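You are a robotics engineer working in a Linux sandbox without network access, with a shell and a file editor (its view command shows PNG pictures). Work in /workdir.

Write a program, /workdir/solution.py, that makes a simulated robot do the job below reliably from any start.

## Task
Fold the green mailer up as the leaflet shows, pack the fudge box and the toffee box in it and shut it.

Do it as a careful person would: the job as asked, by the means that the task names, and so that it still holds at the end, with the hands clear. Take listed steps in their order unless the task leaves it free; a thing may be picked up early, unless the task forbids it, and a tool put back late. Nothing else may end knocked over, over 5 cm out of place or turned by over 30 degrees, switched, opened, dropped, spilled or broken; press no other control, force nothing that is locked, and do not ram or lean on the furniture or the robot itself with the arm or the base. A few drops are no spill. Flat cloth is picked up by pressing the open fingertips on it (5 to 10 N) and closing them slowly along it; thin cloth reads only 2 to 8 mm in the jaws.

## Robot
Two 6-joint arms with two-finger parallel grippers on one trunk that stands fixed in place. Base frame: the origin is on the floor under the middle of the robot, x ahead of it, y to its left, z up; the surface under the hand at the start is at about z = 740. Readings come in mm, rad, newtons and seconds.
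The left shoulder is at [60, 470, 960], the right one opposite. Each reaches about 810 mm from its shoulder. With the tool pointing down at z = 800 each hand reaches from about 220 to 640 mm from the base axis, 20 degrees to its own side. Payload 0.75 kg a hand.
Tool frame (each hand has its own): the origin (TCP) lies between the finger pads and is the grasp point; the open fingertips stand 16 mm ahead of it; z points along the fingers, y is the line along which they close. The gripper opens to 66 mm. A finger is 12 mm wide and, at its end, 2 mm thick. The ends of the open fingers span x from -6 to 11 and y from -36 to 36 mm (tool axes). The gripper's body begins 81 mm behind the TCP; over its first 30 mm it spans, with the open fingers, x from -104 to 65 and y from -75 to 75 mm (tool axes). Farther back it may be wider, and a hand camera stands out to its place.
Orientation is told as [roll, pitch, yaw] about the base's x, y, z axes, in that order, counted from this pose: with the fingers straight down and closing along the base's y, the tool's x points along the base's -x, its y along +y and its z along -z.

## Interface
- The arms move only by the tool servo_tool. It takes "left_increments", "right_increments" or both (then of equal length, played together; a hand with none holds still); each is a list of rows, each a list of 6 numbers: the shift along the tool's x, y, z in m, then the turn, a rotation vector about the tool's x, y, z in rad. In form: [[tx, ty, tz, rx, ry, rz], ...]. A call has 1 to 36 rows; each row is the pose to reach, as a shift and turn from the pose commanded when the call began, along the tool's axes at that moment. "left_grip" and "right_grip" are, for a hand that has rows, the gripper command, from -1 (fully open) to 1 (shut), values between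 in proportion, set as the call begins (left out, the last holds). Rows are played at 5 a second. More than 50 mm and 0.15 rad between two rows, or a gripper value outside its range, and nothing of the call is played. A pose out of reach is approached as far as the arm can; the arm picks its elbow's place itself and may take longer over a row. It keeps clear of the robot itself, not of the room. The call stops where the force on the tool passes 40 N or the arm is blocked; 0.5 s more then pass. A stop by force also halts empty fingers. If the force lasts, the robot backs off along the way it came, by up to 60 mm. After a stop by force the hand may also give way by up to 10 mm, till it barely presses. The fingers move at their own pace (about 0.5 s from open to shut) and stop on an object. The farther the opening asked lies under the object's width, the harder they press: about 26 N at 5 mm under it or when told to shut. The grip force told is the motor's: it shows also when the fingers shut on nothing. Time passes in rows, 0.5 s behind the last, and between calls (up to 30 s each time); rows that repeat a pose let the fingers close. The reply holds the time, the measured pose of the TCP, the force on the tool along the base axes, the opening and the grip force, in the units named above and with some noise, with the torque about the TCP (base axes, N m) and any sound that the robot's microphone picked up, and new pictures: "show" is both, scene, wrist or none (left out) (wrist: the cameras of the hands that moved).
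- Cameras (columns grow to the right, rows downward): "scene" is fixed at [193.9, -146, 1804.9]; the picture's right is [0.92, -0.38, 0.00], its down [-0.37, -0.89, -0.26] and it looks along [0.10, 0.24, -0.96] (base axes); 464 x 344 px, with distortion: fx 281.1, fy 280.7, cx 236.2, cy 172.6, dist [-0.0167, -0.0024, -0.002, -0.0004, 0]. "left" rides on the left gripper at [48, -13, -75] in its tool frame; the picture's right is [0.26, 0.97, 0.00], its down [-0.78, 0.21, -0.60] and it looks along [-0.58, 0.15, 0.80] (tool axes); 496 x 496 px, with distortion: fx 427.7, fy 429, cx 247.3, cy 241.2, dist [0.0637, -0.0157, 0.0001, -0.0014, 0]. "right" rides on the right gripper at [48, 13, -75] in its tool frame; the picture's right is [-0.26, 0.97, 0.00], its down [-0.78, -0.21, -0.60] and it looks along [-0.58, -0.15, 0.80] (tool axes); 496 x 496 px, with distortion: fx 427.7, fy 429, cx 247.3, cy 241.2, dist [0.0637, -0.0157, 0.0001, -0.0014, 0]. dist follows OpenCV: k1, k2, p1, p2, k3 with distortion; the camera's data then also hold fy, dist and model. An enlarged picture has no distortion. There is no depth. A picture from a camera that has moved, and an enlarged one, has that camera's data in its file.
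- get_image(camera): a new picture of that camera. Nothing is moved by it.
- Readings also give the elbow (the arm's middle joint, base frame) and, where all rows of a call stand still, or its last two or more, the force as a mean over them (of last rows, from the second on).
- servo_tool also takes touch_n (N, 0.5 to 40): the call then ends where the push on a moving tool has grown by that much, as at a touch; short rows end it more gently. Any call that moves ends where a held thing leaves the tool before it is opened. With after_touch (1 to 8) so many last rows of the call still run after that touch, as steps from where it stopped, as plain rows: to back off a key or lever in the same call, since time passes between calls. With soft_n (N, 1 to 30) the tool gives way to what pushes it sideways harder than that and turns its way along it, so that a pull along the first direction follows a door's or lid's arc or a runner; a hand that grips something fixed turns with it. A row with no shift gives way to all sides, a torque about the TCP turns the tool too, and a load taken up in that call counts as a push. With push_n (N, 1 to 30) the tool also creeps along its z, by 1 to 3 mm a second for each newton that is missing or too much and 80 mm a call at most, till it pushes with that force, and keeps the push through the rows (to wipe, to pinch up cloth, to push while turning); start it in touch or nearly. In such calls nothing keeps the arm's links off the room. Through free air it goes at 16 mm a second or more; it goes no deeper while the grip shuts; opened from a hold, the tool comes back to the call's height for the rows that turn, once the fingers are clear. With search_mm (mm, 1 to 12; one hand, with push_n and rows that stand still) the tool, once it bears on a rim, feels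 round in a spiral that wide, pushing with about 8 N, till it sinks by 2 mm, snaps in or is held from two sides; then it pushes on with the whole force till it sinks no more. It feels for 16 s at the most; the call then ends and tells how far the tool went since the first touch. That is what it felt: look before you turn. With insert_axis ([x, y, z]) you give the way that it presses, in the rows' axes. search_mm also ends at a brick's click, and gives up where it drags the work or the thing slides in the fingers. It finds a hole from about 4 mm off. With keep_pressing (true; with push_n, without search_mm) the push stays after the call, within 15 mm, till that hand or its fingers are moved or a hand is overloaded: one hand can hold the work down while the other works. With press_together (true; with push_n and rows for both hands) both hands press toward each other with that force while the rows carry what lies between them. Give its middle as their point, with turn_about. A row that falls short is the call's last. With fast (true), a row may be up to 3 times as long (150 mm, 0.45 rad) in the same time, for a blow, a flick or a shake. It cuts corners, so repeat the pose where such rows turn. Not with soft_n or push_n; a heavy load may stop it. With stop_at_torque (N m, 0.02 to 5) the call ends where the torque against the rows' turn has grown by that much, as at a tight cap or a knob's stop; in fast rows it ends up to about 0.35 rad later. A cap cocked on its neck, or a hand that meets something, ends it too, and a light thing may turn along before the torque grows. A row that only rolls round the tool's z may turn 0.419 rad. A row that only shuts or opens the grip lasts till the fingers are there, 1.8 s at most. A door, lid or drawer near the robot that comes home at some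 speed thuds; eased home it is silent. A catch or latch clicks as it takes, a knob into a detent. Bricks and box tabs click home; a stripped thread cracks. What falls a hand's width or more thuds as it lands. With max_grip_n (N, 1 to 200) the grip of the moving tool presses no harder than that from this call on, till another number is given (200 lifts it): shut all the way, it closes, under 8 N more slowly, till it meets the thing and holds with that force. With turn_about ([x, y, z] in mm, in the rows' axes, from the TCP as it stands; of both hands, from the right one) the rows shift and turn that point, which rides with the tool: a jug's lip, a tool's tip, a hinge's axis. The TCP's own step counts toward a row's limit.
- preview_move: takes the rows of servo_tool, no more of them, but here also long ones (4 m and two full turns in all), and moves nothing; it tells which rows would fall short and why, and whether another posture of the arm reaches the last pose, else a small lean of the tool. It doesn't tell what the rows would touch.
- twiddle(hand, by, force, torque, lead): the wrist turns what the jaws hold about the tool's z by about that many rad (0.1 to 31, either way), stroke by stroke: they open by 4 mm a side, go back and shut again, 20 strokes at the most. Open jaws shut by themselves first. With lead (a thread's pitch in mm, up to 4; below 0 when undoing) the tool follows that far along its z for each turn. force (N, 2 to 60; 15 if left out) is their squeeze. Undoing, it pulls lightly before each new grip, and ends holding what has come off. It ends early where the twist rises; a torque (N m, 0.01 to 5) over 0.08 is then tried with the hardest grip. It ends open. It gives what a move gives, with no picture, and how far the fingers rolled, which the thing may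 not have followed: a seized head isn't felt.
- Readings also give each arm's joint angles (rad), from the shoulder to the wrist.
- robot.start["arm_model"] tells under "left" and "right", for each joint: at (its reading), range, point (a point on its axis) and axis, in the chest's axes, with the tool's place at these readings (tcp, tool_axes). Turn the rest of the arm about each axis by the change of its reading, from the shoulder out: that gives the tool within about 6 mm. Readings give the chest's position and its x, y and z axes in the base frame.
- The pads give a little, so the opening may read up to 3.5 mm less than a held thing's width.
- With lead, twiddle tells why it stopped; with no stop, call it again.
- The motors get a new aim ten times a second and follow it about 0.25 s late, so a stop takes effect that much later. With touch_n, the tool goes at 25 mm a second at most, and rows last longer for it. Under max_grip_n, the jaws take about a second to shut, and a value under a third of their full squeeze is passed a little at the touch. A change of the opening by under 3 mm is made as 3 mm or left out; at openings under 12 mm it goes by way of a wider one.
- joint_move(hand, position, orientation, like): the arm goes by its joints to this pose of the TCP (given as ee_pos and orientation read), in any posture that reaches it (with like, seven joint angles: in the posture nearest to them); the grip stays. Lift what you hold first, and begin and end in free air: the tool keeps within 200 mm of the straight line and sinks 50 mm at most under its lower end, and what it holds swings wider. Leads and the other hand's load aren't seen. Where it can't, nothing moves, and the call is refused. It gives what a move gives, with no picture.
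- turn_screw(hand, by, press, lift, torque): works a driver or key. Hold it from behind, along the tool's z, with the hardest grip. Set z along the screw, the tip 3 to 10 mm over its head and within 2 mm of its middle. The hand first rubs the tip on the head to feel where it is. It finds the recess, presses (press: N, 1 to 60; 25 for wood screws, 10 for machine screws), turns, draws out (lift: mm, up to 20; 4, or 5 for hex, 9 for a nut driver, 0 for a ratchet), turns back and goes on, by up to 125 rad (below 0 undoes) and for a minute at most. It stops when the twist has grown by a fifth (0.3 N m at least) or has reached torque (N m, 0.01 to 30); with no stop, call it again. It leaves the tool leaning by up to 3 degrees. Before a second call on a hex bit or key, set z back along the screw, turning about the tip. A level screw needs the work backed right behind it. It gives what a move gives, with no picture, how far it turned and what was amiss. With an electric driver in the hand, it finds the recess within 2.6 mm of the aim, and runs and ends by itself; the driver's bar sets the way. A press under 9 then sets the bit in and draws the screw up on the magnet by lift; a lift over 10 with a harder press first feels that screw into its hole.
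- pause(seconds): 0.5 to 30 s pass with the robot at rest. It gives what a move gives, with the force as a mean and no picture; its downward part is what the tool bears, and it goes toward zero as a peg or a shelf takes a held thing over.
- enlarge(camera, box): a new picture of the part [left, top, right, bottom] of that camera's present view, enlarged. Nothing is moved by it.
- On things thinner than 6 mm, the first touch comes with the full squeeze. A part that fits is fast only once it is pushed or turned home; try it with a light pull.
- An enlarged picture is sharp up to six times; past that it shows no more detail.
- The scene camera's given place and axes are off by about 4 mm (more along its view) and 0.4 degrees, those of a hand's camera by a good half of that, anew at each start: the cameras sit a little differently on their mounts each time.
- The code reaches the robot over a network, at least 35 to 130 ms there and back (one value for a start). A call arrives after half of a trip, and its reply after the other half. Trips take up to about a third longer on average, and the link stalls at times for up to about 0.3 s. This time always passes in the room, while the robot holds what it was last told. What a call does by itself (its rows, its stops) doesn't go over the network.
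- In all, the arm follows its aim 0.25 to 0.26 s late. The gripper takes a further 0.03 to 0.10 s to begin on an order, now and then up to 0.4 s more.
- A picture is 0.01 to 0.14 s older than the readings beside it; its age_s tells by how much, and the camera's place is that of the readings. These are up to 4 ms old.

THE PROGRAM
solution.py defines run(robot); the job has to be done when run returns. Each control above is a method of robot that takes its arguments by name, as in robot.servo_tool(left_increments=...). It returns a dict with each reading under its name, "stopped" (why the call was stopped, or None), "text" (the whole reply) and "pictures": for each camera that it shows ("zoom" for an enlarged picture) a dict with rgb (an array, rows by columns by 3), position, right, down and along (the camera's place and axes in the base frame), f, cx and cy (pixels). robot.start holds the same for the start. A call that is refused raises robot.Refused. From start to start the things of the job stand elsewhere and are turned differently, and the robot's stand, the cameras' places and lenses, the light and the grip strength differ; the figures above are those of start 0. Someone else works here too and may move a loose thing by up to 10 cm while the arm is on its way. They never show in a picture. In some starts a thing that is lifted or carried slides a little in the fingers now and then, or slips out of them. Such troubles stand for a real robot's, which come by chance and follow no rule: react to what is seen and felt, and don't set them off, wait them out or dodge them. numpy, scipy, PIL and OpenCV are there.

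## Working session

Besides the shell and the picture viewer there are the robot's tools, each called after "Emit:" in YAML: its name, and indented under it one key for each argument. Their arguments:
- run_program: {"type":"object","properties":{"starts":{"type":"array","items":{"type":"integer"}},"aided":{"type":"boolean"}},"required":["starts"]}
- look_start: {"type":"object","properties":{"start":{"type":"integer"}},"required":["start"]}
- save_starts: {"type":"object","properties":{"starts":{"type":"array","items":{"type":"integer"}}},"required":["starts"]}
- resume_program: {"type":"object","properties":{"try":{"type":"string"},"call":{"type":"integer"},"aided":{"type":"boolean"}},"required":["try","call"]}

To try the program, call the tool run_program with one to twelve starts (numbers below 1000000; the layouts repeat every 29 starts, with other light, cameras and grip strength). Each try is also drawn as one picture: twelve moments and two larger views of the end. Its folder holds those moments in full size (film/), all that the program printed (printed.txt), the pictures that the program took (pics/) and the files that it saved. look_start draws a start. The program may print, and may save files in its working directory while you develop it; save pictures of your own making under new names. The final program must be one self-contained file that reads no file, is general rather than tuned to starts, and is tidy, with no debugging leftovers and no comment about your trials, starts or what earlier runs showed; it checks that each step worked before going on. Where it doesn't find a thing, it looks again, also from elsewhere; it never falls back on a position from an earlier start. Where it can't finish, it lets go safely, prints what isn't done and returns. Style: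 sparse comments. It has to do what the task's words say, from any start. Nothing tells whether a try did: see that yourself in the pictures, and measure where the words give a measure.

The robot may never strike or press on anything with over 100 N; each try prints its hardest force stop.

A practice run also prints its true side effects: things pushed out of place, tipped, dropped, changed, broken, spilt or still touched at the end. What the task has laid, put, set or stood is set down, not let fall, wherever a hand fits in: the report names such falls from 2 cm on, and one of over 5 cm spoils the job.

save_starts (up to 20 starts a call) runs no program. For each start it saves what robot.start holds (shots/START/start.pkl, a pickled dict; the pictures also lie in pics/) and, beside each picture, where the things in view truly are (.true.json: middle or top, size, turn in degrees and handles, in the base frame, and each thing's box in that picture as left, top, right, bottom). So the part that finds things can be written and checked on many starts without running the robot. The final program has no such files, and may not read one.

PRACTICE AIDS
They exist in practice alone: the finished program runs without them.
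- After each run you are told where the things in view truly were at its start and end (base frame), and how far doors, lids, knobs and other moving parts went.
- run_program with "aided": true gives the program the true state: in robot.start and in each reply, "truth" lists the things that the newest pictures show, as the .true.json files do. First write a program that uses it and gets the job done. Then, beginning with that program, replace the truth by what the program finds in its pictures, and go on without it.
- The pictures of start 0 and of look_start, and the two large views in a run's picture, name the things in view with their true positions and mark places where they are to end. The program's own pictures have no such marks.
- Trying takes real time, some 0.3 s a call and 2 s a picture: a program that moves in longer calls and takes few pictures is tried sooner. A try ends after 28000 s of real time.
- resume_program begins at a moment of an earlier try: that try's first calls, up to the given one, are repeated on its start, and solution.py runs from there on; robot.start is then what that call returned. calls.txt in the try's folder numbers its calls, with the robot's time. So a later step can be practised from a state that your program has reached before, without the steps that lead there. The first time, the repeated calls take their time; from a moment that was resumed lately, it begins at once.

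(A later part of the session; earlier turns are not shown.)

```bash
cd /workdir && cat src/a_geom.py src/b_arm.py src/c_model.py
```

```text
"""Folds a roll-end mailer, packs two sweets boxes in it and shuts it.

Lengths are in mm and angles in degrees, except for joint angles (rad). The mailer's frame has its
origin under the middle of the base, u (x) toward the lid and v (y) to the left.
"""
import cv2
import numpy as np
from scipy.ndimage import map_coordinates
from scipy.optimize import least_squares
from scipy.spatial.transform import Rotation

TABLE = 740.0
DOWN = np.diag([-1.0, 1.0, -1.0])
inv = np.linalg.inv
norm = np.linalg.norm


def sin(a):
    return np.sin(np.radians(a))


def cos(a):
    return np.cos(np.radians(a))


def rot(vector):
    return cv2.Rodrigues(np.asarray(vector, float))[0]


def rotvec(R):
    return Rotation.from_matrix(R).as_rotvec()


def rx(a):
    return rot([np.radians(a), 0, 0])


def ry(a):
    return rot([0, np.radians(a), 0])


def rz(a):
    return rot([0, 0, np.radians(a)])


def pose(p, R=np.eye(3)):
    T = np.eye(4)
    T[:3, :3], T[:3, 3] = R, p
    return T


def apply(T, points):
    return np.asarray(points, float) @ T[:3, :3].T + T[:3, 3]


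def blend(A, B, s):
    return pose(A[:3, 3] * (1 - s) + B[:3, 3] * s, A[:3, :3] @ rot(rotvec(A[:3, :3].T @ B[:3, :3]) * s))


def wrap(a, period=360):
    return (a + period / 2) % period - period / 2


def yaw_of(T):
    return np.degrees(np.arctan2(T[1, 0], T[0, 0]))


def on_table(x, y, yaw):
    return pose([x, y, TABLE], rz(yaw))


UPPER_ARM, FOREARM, HAND, ELBOW_BEND = 305.9, 300.0, 199.7, 0.196
STIFFNESS = np.array([137.0, 270.0, 270.0, 100.0, 120.0, 50.0])
TIP = np.array([1.5, 0.0, 16.0])
OPEN = 66.0


def at(p, R, point=TIP):
    """The tool pose that puts a point of the tool at p."""
    return pose(np.asarray(p, float) - R @ point, R)


class Arm:
    """One arm's kinematics, with its calibration and the state of its joints' friction."""

    def __init__(self, name, reply):
        self.name = name
        self.side = 1 if name == "left" else -1
        self.shoulder = np.array([60.0, 470.0 * self.side, 960.0])
        self.offsets = np.zeros(6)
        self.mount = np.eye(4)
        self.trend = np.zeros(6)
        self.grip = -1.0
        self.read(reply)
        self.command = self.reading
        self.goal = self.pose

    def read(self, reply):
        by_joints = self.fk(np.delete(reply[self.name + "_joint angles"], 2))
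        told = Rotation.from_euler("xyz", reply[self.name + "_orientation"]).as_matrix() @ DOWN
        self.reading = pose(reply[self.name + "_ee_pos"], blend(by_joints, pose([0, 0, 0], told), 0.4)[:3, :3])
        self.joints = self.ik(self.reading)
        self.gap = reply[self.name + "_finger_gap"]
        self.force = np.array(reply[self.name + "_force"])

    @property
    def pose(self):
        return self.fk(self.joints + self.offsets)

    def links(self, q):
        waist = rot([0, 0, -self.side * q[0]])
        elbow = self.shoulder + waist @ rot([0, q[1] + ELBOW_BEND, 0]) @ [0, 0, UPPER_ARM]
        fore = waist @ rot([0, q[1] + q[2], 0])
        R = fore @ rot([0, 0, -self.side * q[3]]) @ rot([0, q[4], 0]) @ rot([0, 0, -self.side * q[5]])
        return elbow, elbow + fore[:, 2] * FOREARM, R

    def fk(self, q):
        _, wrist, R = self.links(q)
        return pose(wrist + R[:, 2] * HAND, R)

    def ik(self, T):
        w = T[:3, 3] - T[:3, 2] * HAND - self.shoulder
        waist = np.arctan2(w[1], w[0])
        bend = np.arccos(np.clip((w @ w - UPPER_ARM**2 - FOREARM**2) / (2 * UPPER_ARM * FOREARM), -1, 1))
        lean = np.arctan2(np.hypot(w[0], w[1]), w[2]) - np.arctan2(
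            FOREARM * np.sin(bend), UPPER_ARM + FOREARM * np.cos(bend))
        W = (rot([0, 0, waist]) @ rot([0, lean + bend, 0])).T @ T[:3, :3]
        s = -self.side
        return np.array([s * waist, lean - ELBOW_BEND, bend + ELBOW_BEND, s * np.arctan2(W[1, 2], W[0, 2]),
                         np.arccos(np.clip(W[2, 2], -1, 1)), s * np.arctan2(W[2, 1], -W[2, 0])])

    def lead(self, q):
        """How far the command has to lie ahead of each joint, against sag and friction."""
        elbow, wrist, R = self.links(q)
        outward = rot([0, 0, -self.side * q[0]])[:, 0]
        weighted = 0.9 * elbow + 1.5 * wrist + 0.9 * (wrist + R @ [-10, 0, 75]) - 3.3 * self.shoulder
        load = 9.81e-3 * weighted @ outward
        sag = np.array([0, -0.83 + 0.105 * load, -0.05, 0, 0.1, 0])
        play = np.array([0.16, 0.3 + 0.065 * load, 0.42, 0.2, 0.25, 0.2])
        return np.radians(play * self.trend - sag)

    def command_for(self, target):
        q = self.ik(target) - self.offsets
        change = wrap(np.degrees(q - self.expected))
        self.trend = np.where(np.abs(change) > 0.05, np.sign(change), self.trend)
        self.expected = np.where(np.abs(change) > 0.05, q, self.expected)
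        return self.fk(q + self.lead(q))

    def bearing(self, T, force):
        """The goal at which fingertips that are stopped at pose T exert this force."""
        q, tip = self.ik(T), apply(T, TIP)
        torques = np.array([(apply(self.fk(q + d), TIP) - tip) @ force for d in 1e-3 * np.eye(6)])
        return self.fk(q + torques / STIFFNESS)


class Setback(Exception):
    """Something did not go as planned."""


class Motion:
    """Moves the hands along true poses in the base frame."""

    def __init__(self, robot):
        self.robot = robot
        self.reply = robot.start
        self.clicks = 0
        self.left, self.right = self.arms = Arm("left", robot.start), Arm("right", robot.start)

    def other(self, arm):
        return self.right if arm is self.left else self.left

    def take(self, reply):
        self.reply = reply
        self.clicks += sum(line.count("click") for line in reply["text"].splitlines() if "heard" in line)
        for arm in self.arms:
            arm.read(reply)
        return reply

    def wait(self, seconds):
        self.take(self.robot.pause(seconds=seconds))

    def move(self, paths, step=30, turn=7, rest=0, gap=None, **options):
        """Plays {arm: list of poses} at so many mm and degrees a row, with the fingers set to gap."""
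        def parts(starts, ends, mm, degrees):
            return int(np.ceil(max(max(norm(ends[a][:3, 3] - starts[a][:3, 3]) / mm,
                                       np.degrees(norm(rotvec(starts[a][:3, :3].T @ ends[a][:3, :3]))) / degrees, 0.5)
                                   for a in paths) - 1e-6))

        for arm in paths:
            arm.expected = arm.joints
            if gap is not None:
                arm.grip = 1 - 2 * min(gap, OPEN) / OPEN
        goals, commands, rows = {a: a.goal for a in paths}, {a: a.command for a in paths}, []
        for i in range(max(map(len, paths.values()))):
            ends = {a: p[min(i, len(p) - 1)] for a, p in paths.items()}
            swing = max(np.abs(wrap(np.degrees(a.ik(ends[a]) - a.ik(goals[a])))).max() for a in paths)
            n = max(parts(goals, ends, step, turn), int(np.ceil(swing / 10)))
            for j in range(n):
                new = {a: a.command_for(blend(goals[a], ends[a], (j + 1) / n)) for a in paths}
                m = parts(commands, new, 49, 8.5)
                rows += [{a: blend(commands[a], new[a], (k + 1) / m) for a in paths} for k in range(m)]
                commands = new
            goals = ends
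        rows += [commands] * rest
        for first in range(0, len(rows), 36):
            chunk, arguments = rows[first:first + 36], dict(options)
            for arm in paths:
                steps = [inv(arm.command) @ row[arm] for row in chunk]
                arguments[arm.name + "_increments"] = [[*(T[:3, 3] / 1000), *rotvec(T[:3, :3])] for T in steps]
                arguments[arm.name + "_grip"] = arm.grip
            stopped = self.take(self.robot.servo_tool(**arguments))["stopped"]
            if stopped:
                for arm in self.arms:
                    arm.command, arm.goal = arm.reading, arm.pose
                raise Setback(stopped)
            for arm in paths:
                arm.command, arm.goal = chunk[-1][arm], goals[arm]

    def travel(self, paths, **options):
        """Like move, but evenly in the joints, so that no wrist is wound past its limit."""
        dense = {}
        for arm, path in paths.items():
            q, dense[arm] = arm.ik(arm.goal), []
            for end in map(arm.ik, path):
                n = int(np.max(np.abs(end - q) / [0.07, 0.07, 0.07, 0.13, 0.13, 0.13])) + 1
                dense[arm] += [arm.fk(q + (end - q) * (i + 1) / n) for i in range(n)]
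                q = end
        self.move(dense, step=45, turn=8, **options)

    def settle(self, arm):
        """Brings a hand that stands in free air onto its goal."""
        for _ in range(2):
            if norm(apply(arm.pose, TIP) - apply(arm.goal, TIP)) > 2:
                self.move({arm: [arm.goal]}, rest=1)

    def fingers(self, arm, gap, **options):
        self.move({arm: [arm.goal]}, gap=gap, rest=3, **options)
CARD = 2.6
FRONT_U, BACK_U, LID_U, TUCK_U = -66.5, 66.5, 135.6, 265.1
EAR_V, OUTER_V, TOP_V, INNER_V, WING_V = 105.0, 108.3, 177.4, 184.2, 96.8


def mirrored(half):
    return half + [(u, -v) for u, v in half[::-1] if v]


def make_panels():
    """name: (parent, a point of the crease, its axis, outline), all in the flat blank."""
    panels = {
        "base": (None, None, None, mirrored([(BACK_U, OUTER_V), (FRONT_U, OUTER_V)])),
        "front": ("base", (FRONT_U, 0), (0, 1), mirrored(
            [(FRONT_U, 105.3), (-135.3, 105.3), (-135.3, 11), (-127.5, 7.8), (-124.3, 0)])),
        "back": ("base", (BACK_U, 0), (0, -1), mirrored([(LID_U, 105.3), (BACK_U, 105.3)])),
        "lid": ("back", (LID_U, 0), (0, -1), mirrored([(TUCK_U, 97.5), (LID_U, 97.5)])),
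        "tuck": ("lid", (TUCK_U, 0), (0, -1), mirrored(
            [(327.3, 72), (325.8, 79.7), (321.4, 86.1), (315, 90.5), (307.3, 92), (TUCK_U, 92)])),
    }
    ear = [(133, EAR_V), (130.6, 142), (117.2, 166.9), (73.2, 166.9), (69.6, 163.4), (69.6, EAR_V)]
    for s, side in ((1, "left"), (-1, "right")):
        for name, parent, v, outline in (
                ("front ear", "front", EAR_V, [(-u, v) for u, v in ear]),
                ("back ear", "back", EAR_V, ear),
                ("outer", "base", OUTER_V, [(67.8, OUTER_V), (67.8, TOP_V), (-67.8, TOP_V), (-67.8, OUTER_V)]),
                ("top", side + " outer", TOP_V, [(63.7, TOP_V), (63.4, INNER_V), (-63.4, INNER_V), (-63.7, TOP_V)]),
                ("inner", side + " top", INNER_V, [
                    (63.4, INNER_V), (60.7, 250.5), (47, 250.5), (45, 253.3), (25, 253.3), (23, 250.5), (-23, 250.5),
                    (-25, 253.3), (-45, 253.3), (-47, 250.5), (-60.7, 250.5), (-63.4, INNER_V)]),
                ("wing", "lid", WING_V, [
                    (257.9, WING_V), (236.9, 156.4), (192.5, 156.4), (177.8, 147), (163.6, 136.4), (153, 126.7),
                    (144.5, 116.6), (139.4, 106.7), (137.4, WING_V)])):
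            panels[f"{side} {name}"] = (parent, (0, s * v), (s, 0), [(u, s * w) for u, w in outline])
    return panels


PANELS = make_panels()


def unfold(angles):
    """Where each panel is carried by the given crease angles, in the mailer's frame."""
    frames = {}
    for name, (parent, point, axis, _) in PANELS.items():
        if parent is None:
            frames[name] = np.eye(4)
        else:
            R, p = rot(np.radians(angles.get(name, 0.0)) * np.array([*axis, 0])), np.array([*point, CARD / 2])
            frames[name] = frames[parent] @ pose(p - R @ p, R)
    return frames




BOXES = {"toffee": (105.0, 48.0, 20.0), "fudge": (120.0, 52.0, 22.0)}
```

```bash
cd /workdir && cat src/e_hands.py exp/stub.py exp/dry.py
```

```text
MIRROR = np.diag([1.0, -1.0, 1.0, 1.0])
ASIDE = np.array([360.0, 250.0, TABLE + 145])
FLAT_PLACE, WORK_PLACE = on_table(288, 0, 0), on_table(402, 0, 0)
SIDEWAYS = rx(-90) @ DOWN


def hand(yaw, tilt=0, toward=90):
    """A hand that is turned by yaw and whose wrist leans by tilt toward a bearing."""
    return rz(toward) @ ry(tilt) @ rz(yaw - toward) @ DOWN


def finger(gap, which=1):
    return TIP + [0, which * gap / 2, 0]


def behind(T, mm):
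    return T @ pose([0, 0, -mm])


def above(T, mm):
    return pose([0, 0, mm]) @ T


def between(x, xs, keys):
    return [np.interp(x, xs, column) for column in zip(*keys)]


def mirror(arm, T):
    return T if arm.side > 0 else MIRROR @ T @ MIRROR


def crease(name, side="left"):
    name = name.replace("_", " ")
    return name if name in PANELS else f"{side} {name}"


def panel(name, **angles):
    return unfold({crease(k): a for k, a in angles.items()})[crease(name)]


def sprung_back(folded, held):
    """About where a crease comes to rest after it was folded so far."""
    return max(0, (0.64 if held else 0.55) * (folded - 10))


class Flap:
    """A flap that a fingertip takes up by its cut edge."""

    def __init__(self, creases, edge, outward):
        self.creases, self.edge, self.outward = creases, np.array([*edge, 0.0]), np.array([*outward, 0.0])
        self.bearing = np.degrees(np.arctan2(outward[1], outward[0]))

    def frame(self, a):
        return panel(self.creases[-1], **{name: a / len(self.creases) for name in self.creases})

    def touch(self, a, below=0, off=0, up=0):
        F, tilt = self.frame(a), np.interp(a, [70, 146], [8, 26])
        radial = F[:3, :3] @ self.outward
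        p = apply(F, self.edge) + radial * off - below * (radial if a > 90 else np.array([0, 0, 1]))
        p[2] = max(p[2], -0.5) + up
        return at(p, hand(self.bearing - 90, tilt, self.bearing), finger(OPEN))

    def force(self, a, inward, along):
        R = self.frame(a)[:3, :3]
        return R[:, 2] * along - R @ self.outward * inward


class Hands(Sight):
    """Moves in the mailer's frame. Poses are those of the left hand; the right one takes their mirror image."""

    def __init__(self, robot):
        super().__init__(robot)
        self.holding = {}

    def own(self, arm, T):
        return self.frame @ mirror(arm, T)

    def angle(self, arm, name):
        return self.angles[crease(name, arm.name)]

    def check(self, arm, **expected):
        self.look({crease(name, arm.name): a for name, a in expected.items()})

    def go(self, arm, *poses, **options):
        self.move({arm: [self.own(arm, T) for T in poses]}, **options)

    def swing(self, arm, *poses, **options):
        self.travel({arm: [self.own(arm, T) for T in poses]}, **options)

    def reach(self, arm, *poses, **options):
        """Goes to the poses by way of the arm's own side, where there is room to turn."""
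        poses = [self.own(arm, T) for T in poses]
        out = ASIDE * [1, arm.side, 1]
        self.travel({arm: [at(out, arm.goal[:3, :3]), at(out, poses[0][:3, :3])] + poses}, **options)

    def pushing(self, arm, T, force):
        force = self.frame[:3, :3] @ (np.array(force) * [1, arm.side, 1])
        return mirror(arm, inv(self.frame) @ arm.bearing(self.own(arm, T), force))

    def pinch(self, arm, what):
        self.fingers(arm, 0)
        if arm.gap < 0.8:
            raise Setback(f"missed the {what}")

    def make_sure_unmoved(self):
        before = self.frame
        self.look()
        if norm(self.frame[:3, 3] - before[:3, 3]) > 12 or abs(yaw_of(inv(before) @ self.frame)) > 6:
            raise Setback("the mailer was moved")

    def press_down(self, spots, force):
        """Sets shut fingertips on {arm: pose} and leans on them."""
        self.move({a: [self.own(a, behind(T, 22)), self.own(a, above(T, 6))] for a, T in spots.items()}, gap=0)
        self.move({a: [self.own(a, above(T, -1.5))] for a, T in spots.items()}, step=4, rest=1)
        self.move({a: [a.bearing(a.pose, [0, 0, -force])] for a in spots}, rest=1)
        self.holding.update(spots)

    def hold(self, arm, spot, force=16):
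        """Holds the mailer down with this hand, unless it does so there already."""
        if np.array_equal(self.holding.get(arm), spot):
            return
        over = behind(spot, (105 - spot[2, 3]) / -spot[2, 2])
        if arm in self.holding:
            self.lift_off(arm)
            self.swing(arm, over)
        else:
            self.reach(arm, over, gap=0)
        self.make_sure_unmoved()
        self.press_down({arm: spot}, force)

    def lift_off(self, *arms):
        arms = [arm for arm in arms if self.holding.pop(arm, None) is not None]
        if arms:
            self.move({a: [a.pose, above(a.pose, 8)] for a in arms}, step=8)
            self.move({a: [behind(a.goal, (TABLE + 125 - a.goal[2, 3]) / -a.goal[2, 2])] for a in arms})

    def stand_aside(self, *arms):
        self.lift_off(*arms)
        view = at(ASIDE, hand(-95, 15))
        self.travel({a: [at(ASIDE * [1, a.side, 1], a.goal[:3, :3]), mirror(a, view)] for a in arms})

    def let_go(self):
        """Frees both hands from wherever they are."""
        holding, self.holding = self.holding, {}
        for arm in sorted(self.arms, key=lambda a: a in holding):
            for back in (15, 45):
                try:
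                    self.move({arm: [arm.pose]}, gap=0 if arm in holding else arm.gap + 14, rest=2, max_grip_n=200)
                    self.move({arm: [behind(arm.pose, back)]}, step=10)
                except Setback:
                    continue
            self.move({arm: [above(arm.goal, max(0, TABLE + 150 - arm.goal[2, 3]))]}, step=20)
        self.stand_aside(*self.arms)

    def pry(self, arm, flap, upto, inward, along, below=0, start=0, wait=0):
        """Folds a flap over to an angle, pressing on its edge so that friction carries it."""
        def push(a):
            pressure = np.interp(a, [0, 110, 150], [inward, min(inward, 4), 0])
            drive = along * min(1, (a - start) / 12) * (1 + max(0, a - 60) / 90)
            return self.pushing(arm, flap.touch(a, below), flap.force(a, pressure, drive))

        self.go(arm, flap.touch(start, below, 14, 20), flap.touch(start, below, 9, 7), gap=OPEN)
        self.go(arm, flap.touch(start, below, 6), flap.touch(start, below, -0.5), step=3)
        if not below:
            self.go(arm, push(0), step=4)
        stages = (3, 7, 12, 18, 24, 31, 38, 46, 54, 62, *range(70, 170, 10))
        self.go(arm, *[push(a) for a in stages if start + below < a < upto - 3], push(upto), step=7)
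        if wait:
            self.wait(wait)
        rest = sprung_back(upto, wait)
        way_back = [flap.touch(a, below) for a in np.arange(upto - 12, 70, -15)] if upto > 100 else []
        last = 68 if way_back else upto
        self.go(arm, *way_back, pose(flap.outward * 12) @ flap.touch(last, below),
                pose(flap.outward * 10) @ flap.touch(min(last, rest), 0, 15, 25), step=15)

exec_flat=1
HALF=[(327.3,0),(327.3,72),(325.8,79.7),(321.4,86.1),(315,90.5),(307.3,92),(265.1,92),(265.1,97.5),(257.9,97.5),(236.9,156.4),(192.5,156.4),(177.8,147),(163.6,136.4),(153,126.7),(144.5,116.6),(139.4,106.7),(137.4,97.5),(135,97.5),(135,105.3),(133,105.3),(130.6,142),(117.2,166.9),(73.2,166.9),(69.6,163.4),(69.6,105.3),(67.3,105.3),(67.8,112),(67.8,177.6),(63.7,177.6),(60.7,250.5),(-60.7,250.5),(-63.7,177.6),(-67.8,177.6),(-67.8,112),(-67.3,105.3),(-69.6,105.3),(-69.6,163.4),(-73.2,166.9),(-117.2,166.9),(-130.6,142),(-133,105.3),(-135.3,105.3),(-135.3,11),(-127.5,7.8),(-124.3,0)]
def blank_sdf(k=2):
    m=np.zeros((700*k,700*k),np.uint8)
    def fill(P,c): cv2.fillPoly(m,[np.round(((np.array(P)+[250,350])[:,::-1]*k)*16).astype(np.int32)],c,shift=4)
    fill(HALF+[(u,-v) for u,v in HALF[::-1]],1)
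    for a in (1,-1):
        for b in (1,-1): fill([(21.4*a,99.4*b),(48.4*a,99.4*b),(48.4*a,103.6*b),(21.4*a,103.6*b)],0)
    d=cv2.distanceTransform(1-m,cv2.DIST_L2,0)-cv2.distanceTransform(m,cv2.DIST_L2,0)
    return (d-0.5*np.sign(d)+0.5)/k
def rays(p,uv):
    uv=np.asarray(uv,float).reshape(-1,2)
    K=np.array([[p['f'],0,p['cx']],[0,p.get('fy',p['f']),p['cy']],[0,0,1]])
    xy=cv2.undistortPoints(uv[:,None],K,np.asarray(p.get('dist',np.zeros(5)),float))[:,0]
    return np.c_[xy,np.ones(len(xy))]
def camT(p):
    U,_,V=np.linalg.svd(np.stack([p['right'],p['down'],p['along']],1)); return pose(p['position'],U@V)
from scipy.ndimage import map_coordinates
from scipy.optimize import least_squares
SDF=blank_sdf()
def edge_rays(p,most=500):
    im=cv2.GaussianBlur(p['rgb'],(0,0),0.8).astype(float); s=im.sum(2)+20
    g=(im[...,1]-im[...,0])/s; G=(g>0.04).astype(np.uint8)
    wood=((im[...,0]-im[...,2])/s>0.05)&(g<0)
    e=(G>0)&(cv2.erode(G,np.ones((3,3)))==0)&(cv2.dilate(wood.astype(np.uint8),np.ones((5,5)))>0)
    y,x=np.nonzero(e); k=max(1,len(x)//most)
    return rays(p,np.c_[x,y][::k])
def flat_res(C,r,sc):
    d=r@C[:3,:3].T; P=C[:3,3]+d*((2.2-C[2,3])/d[:,2])[:,None]
    f=map_coordinates(SDF,[(P[:,0]+250)*2,(P[:,1]+350)*2],order=1,mode='nearest')+0.3
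    return np.sign(f)*np.sqrt(np.log1p((f/sc)**2))*sc

class Sight(Motion):
    def __init__(self,robot):
        super().__init__(robot); self.angles={n:0. for n in PANELS if n!='base'}; self.frame=on_table(290,0,0); self.scene=robot.start['pictures']['scene']; self.seen=False
    def zoom(self,P,margin=50):
        p=self.scene; q=apply(inv(camT(p)),P); xy=q[:,:2]/q[:,2:]*p['f']+[p['cx'],p['cy']]; m=margin*p['f']/q[:,2].mean()
        lo=np.maximum(xy.min(0)-m,0); hi=np.minimum(xy.max(0)+m,p['rgb'].shape[1::-1])
        return self.robot.enlarge(camera='scene',box=[int(x) for x in (*lo,*hi)])['pictures']['zoom']
    def look(self,expected={}):
        n0=TAP.n; self.angles.update(expected); pics={}
        if not self.seen:
            pics['scene']=self.robot.get_image(camera='scene')['pictures']['scene']; M,_=true_state(TAP.T); self.frame=M; self.seen=True
        Fr=unfold(self.angles); pics['zoom']=self.zoom(np.vstack([apply(self.frame@Fr[n],np.c_[p[3],np.zeros(len(p[3]))]) for n,p in PANELS.items()]))
        for a in self.arms: pics[a.name]=self.take(self.robot.get_image(camera=a.name))['pictures'][a.name]
        M,A=true_state(record(self,'look',pics,n0,expected=dict(expected)))
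        if M is not None: self.frame=M
        self.angles.update(A); log('  ',fmt(M,A))
    def find_box(self,name,arm=None):
        n0=TAP.n; pics={}
        if arm is None: pics['scene']=self.robot.get_image(camera='scene')['pictures']['scene']
        else: pics[arm.name]=self.take(self.robot.get_image(camera=arm.name))['pictures'][arm.name]
        x=TAP.T.get(name+' box')
        if x: pics['zoom']=self.zoom(np.array([x['centre']],float),130)
        record(self,'box',pics,n0,box=name); x=TAP.T[name+' box']; log('  ',name,x['centre'],x['yaw'],x.get('tilt'),'fresh' if x['n']>n0 else 'OLD',f1(apply(inv(self.frame),x['centre'])[:2]))
        return on_table(*x['centre'][:2],x['yaw'])
    def calibrate(self):
        self.look(); V=[]; M=self.frame; C=on_table(np.clip(M[0,3],285,310),np.clip(M[1,3],-50,50),0)
        for p,R in (([0,150,110],DOWN),([90,200,90],rz(50)@DOWN),([20,170,100],rx(-40)@DOWN),([120,140,120],rz(-60)@rx(-10)@DOWN),([-20,190,100],rz(15)@rx(-35)@ry(20)@DOWN),([160,130,130],ry(-15)@DOWN)):
            n0=TAP.n; self.move({a:[C@mirror(a,pose(p,R))] for a in self.arms},step=40,turn=8,rest=1,show='wrist',gap=OPEN); record(self,'cal',self.reply['pictures'],n0)
            for i,a in enumerate(self.arms):
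                pic=self.reply['pictures'][a.name]; V.append((i,a.joints,inv(a.reading)@camT(pic),edge_rays(pic,250)))
        self.look()
        if norm(M[:3,3]-self.frame[:3,3])>3: log('MOVED during calibration'); return self.calibrate()
        sig=np.r_[10,10,3,[1,1,1,2,2,4,2,2,2,.3,.3,.3]*2]
        def res(z,sc):
            I=inv(M@pose([z[0],z[1],0],rz(z[2]))); out=[z/sig*sc*.7]
            for i,q,X,e in V:
                y=z[3+12*i:15+12*i]
                if len(e): out.append(flat_res(I@self.arms[i].fk(q+np.radians(y[:6]))@X@pose(y[6:9],rot(np.radians(y[9:]))),e,sc))
            return np.concatenate(out)
        z=np.zeros(27)
        for sc in (15,6,2,1): o=least_squares(res,z,args=(sc,),max_nfev=25,x_scale=sig); z=o.x
        log('cal',f1(z[:3]),f1(z[3:9]),f1(z[15:21]),round(np.median(np.abs(o.fun)),2))
        for i,a in enumerate(self.arms):
            y=z[3+12*i:15+12*i]; q=a.ik(a.goal)-a.offsets; a.offsets=np.radians(y[:6]); a.mount=pose(y[6:9],rot(np.radians(y[9:]))); a.goal=a.fk(q+a.offsets)
import sys,glob,pickle,inspect,functools,json
for f in sorted(glob.glob('/workdir/src/[abc]_*.py')): exec(open(f).read())
from scipy.spatial import cKDTree
SW=BOXES; exec(open('/workdir/exp/chk.py').read()); BOXES=SW
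hand_points=functools.lru_cache(None)(hand_points)
START=int(sys.argv[1]); lo,hi=int(sys.argv[2]),int(sys.argv[3])
TT={}
for c in('scene','left','right'): TT.update({t['name']:t for t in json.load(open(f'/workdir/shots/{START}/pics/000_{c}.true.json'))['things']})
class Sight(Motion):
    def __init__(s,r):
        super().__init__(r); s.angles={n:0. for n in PANELS if n!='base'}; m=TT['green mailer']; s.frame=on_table(*m['centre'][:2],m['yaw']+90)
        s.box={n:on_table(*TT[n+' box']['centre'][:2],TT[n+' box']['yaw']) for n in BOXES}
    def look(s,e={}): s.angles.update(e)
    def find_box(s,n,arm=None): return s.box[n]
    def calibrate(s): pass
for f in sorted(glob.glob('/workdir/src/[efg]_*.py')): exec(compile(open(f).read(),f,'exec'))
Arm.lead=lambda s,q:np.zeros(6); Arm.bearing=lambda s,T,F:T; Packing.still_held=lambda *a:None
_park=Packing.park
def park(s,n):
    k=R.n; _park(s,n)
    if R.n>k: s.box[n]=on_table(PARKING_X,np.sign(s.box[n][1,3])*PARKING_Y,0)
Packing.park=park
def clear2(arm,T,gap,M,ang,other):
    out={}; Fr=unfold(ang)
    for part,P in hand_points(arm.side,round(gap)).items():
        W=apply(T,P); out[part,'table']=W[:,2].min()-TABLE
        out[part,'plate']=np.hypot(np.maximum(W[:,0]-182,0),np.maximum(W[:,2]-832,0)).min()
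        low=W[W[:,2]<TABLE+30]
        if len(low) and 0<job.at<13: R.low=max(R.low,np.abs(low[:,1]).max())
        for n in PANELS:
            Q=apply(inv(M@Fr[n]),W); i=np.clip(np.round(Q[:,:2]+[400,450]).astype(int),0,899)
            out[part,n]=np.hypot(_SD[n][i[:,0],i[:,1]],np.maximum(np.abs(Q[:,2]-CARD/2)-CARD/2,0)).min()
        out[part,'hand']=other.query(W,distance_upper_bound=30)[0].min()
    return out
class Dry2(Dry):
    low=0
    def servo_tool(s,**k):
        s.n+=1; base=list(s.cur); N=len(k.get('left_increments') or k['right_increments']); s.t+=N/5+.5; worst={}; notes=set()
        st=[f for f in inspect.stack(0)]; transit=any(f.function in('travel',) for f in st); where=[f'{f.function}:{f.lineno}' for f in st if 'f_fold' in f.filename or 'g_pack' in f.filename][0]
        for j in range(N):
            old=list(s.cur)
            for i,a in enumerate(s.arms):
                if a.name+'_increments' in k:
                    r=np.array(k[a.name+'_increments'][j]); s.cur[i]=base[i]@pose(r[:3]*1000,rot(r[3:])); s.gap[i]=max(1.8,33*(1-k[a.name+'_grip']))
            s.poses.append((list(s.cur),list(s.gap),job.frame,dict(job.angles)))
            if not lo<=job.at<=hi: continue
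            for i,a in enumerate(s.arms):
                if a.name+'_increments' not in k: continue
                q=a.ik(s.cur[i]); o=s.arms[1-i]
                if norm(a.fk(q)[:3,3]-s.cur[i][:3,3])>.5 or q[2]<.4: notes.add(f'{a.name[0]} REACH')
                for jj,(l,h) in enumerate([(-3,3),(-1.8,1.22),(0,3.05),(-3,3),(.15,2.17),(-3.05,3.05)]):
                    if not l<q[jj]<h: notes.add(f'{a.name[0]} LIMIT q{jj}')
                if np.abs(q-a.ik(old[i])).max()>.45: notes.add(f'{a.name[0]} JUMP')
                tree=cKDTree(apply(s.cur[1-i],np.vstack(list(hand_points(o.side,round(s.gap[1-i])).values()))))
                for key,d in clear2(a,s.cur[i],s.gap[i],job.frame,job.angles,tree).items():
                    key=(a.name[0],)+key; worst[key]=min(worst.get(key,99),d)
        x=[f'{h}.{p}~{n.replace("left ","L").replace("right ","R")}:{d:.0f}' for (h,p,n),d in worst.items() if d<10 and(p!='finger' or n in('hand','plate') or transit and d<6)]
        if x or notes: print(where,'T' if transit else '',len(s.poses),*sorted(notes),*x[:7])
        return s.reply()
    def pause(s,seconds): s.t+=seconds; return s.reply()
DRY=R=Dry2(pickle.load(open(f'/workdir/shots/{START}/start.pkl','rb'))); job=Packing(R)
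for i,(name,step) in enumerate(job.steps()[:hi+1]):
    job.at=i
    if i>=lo: print('==',i,name,round(R.t),round(R.low))
    step()
print(R.t,R.n)
if len(sys.argv)>4: draw(eval(sys.argv[4]))
```

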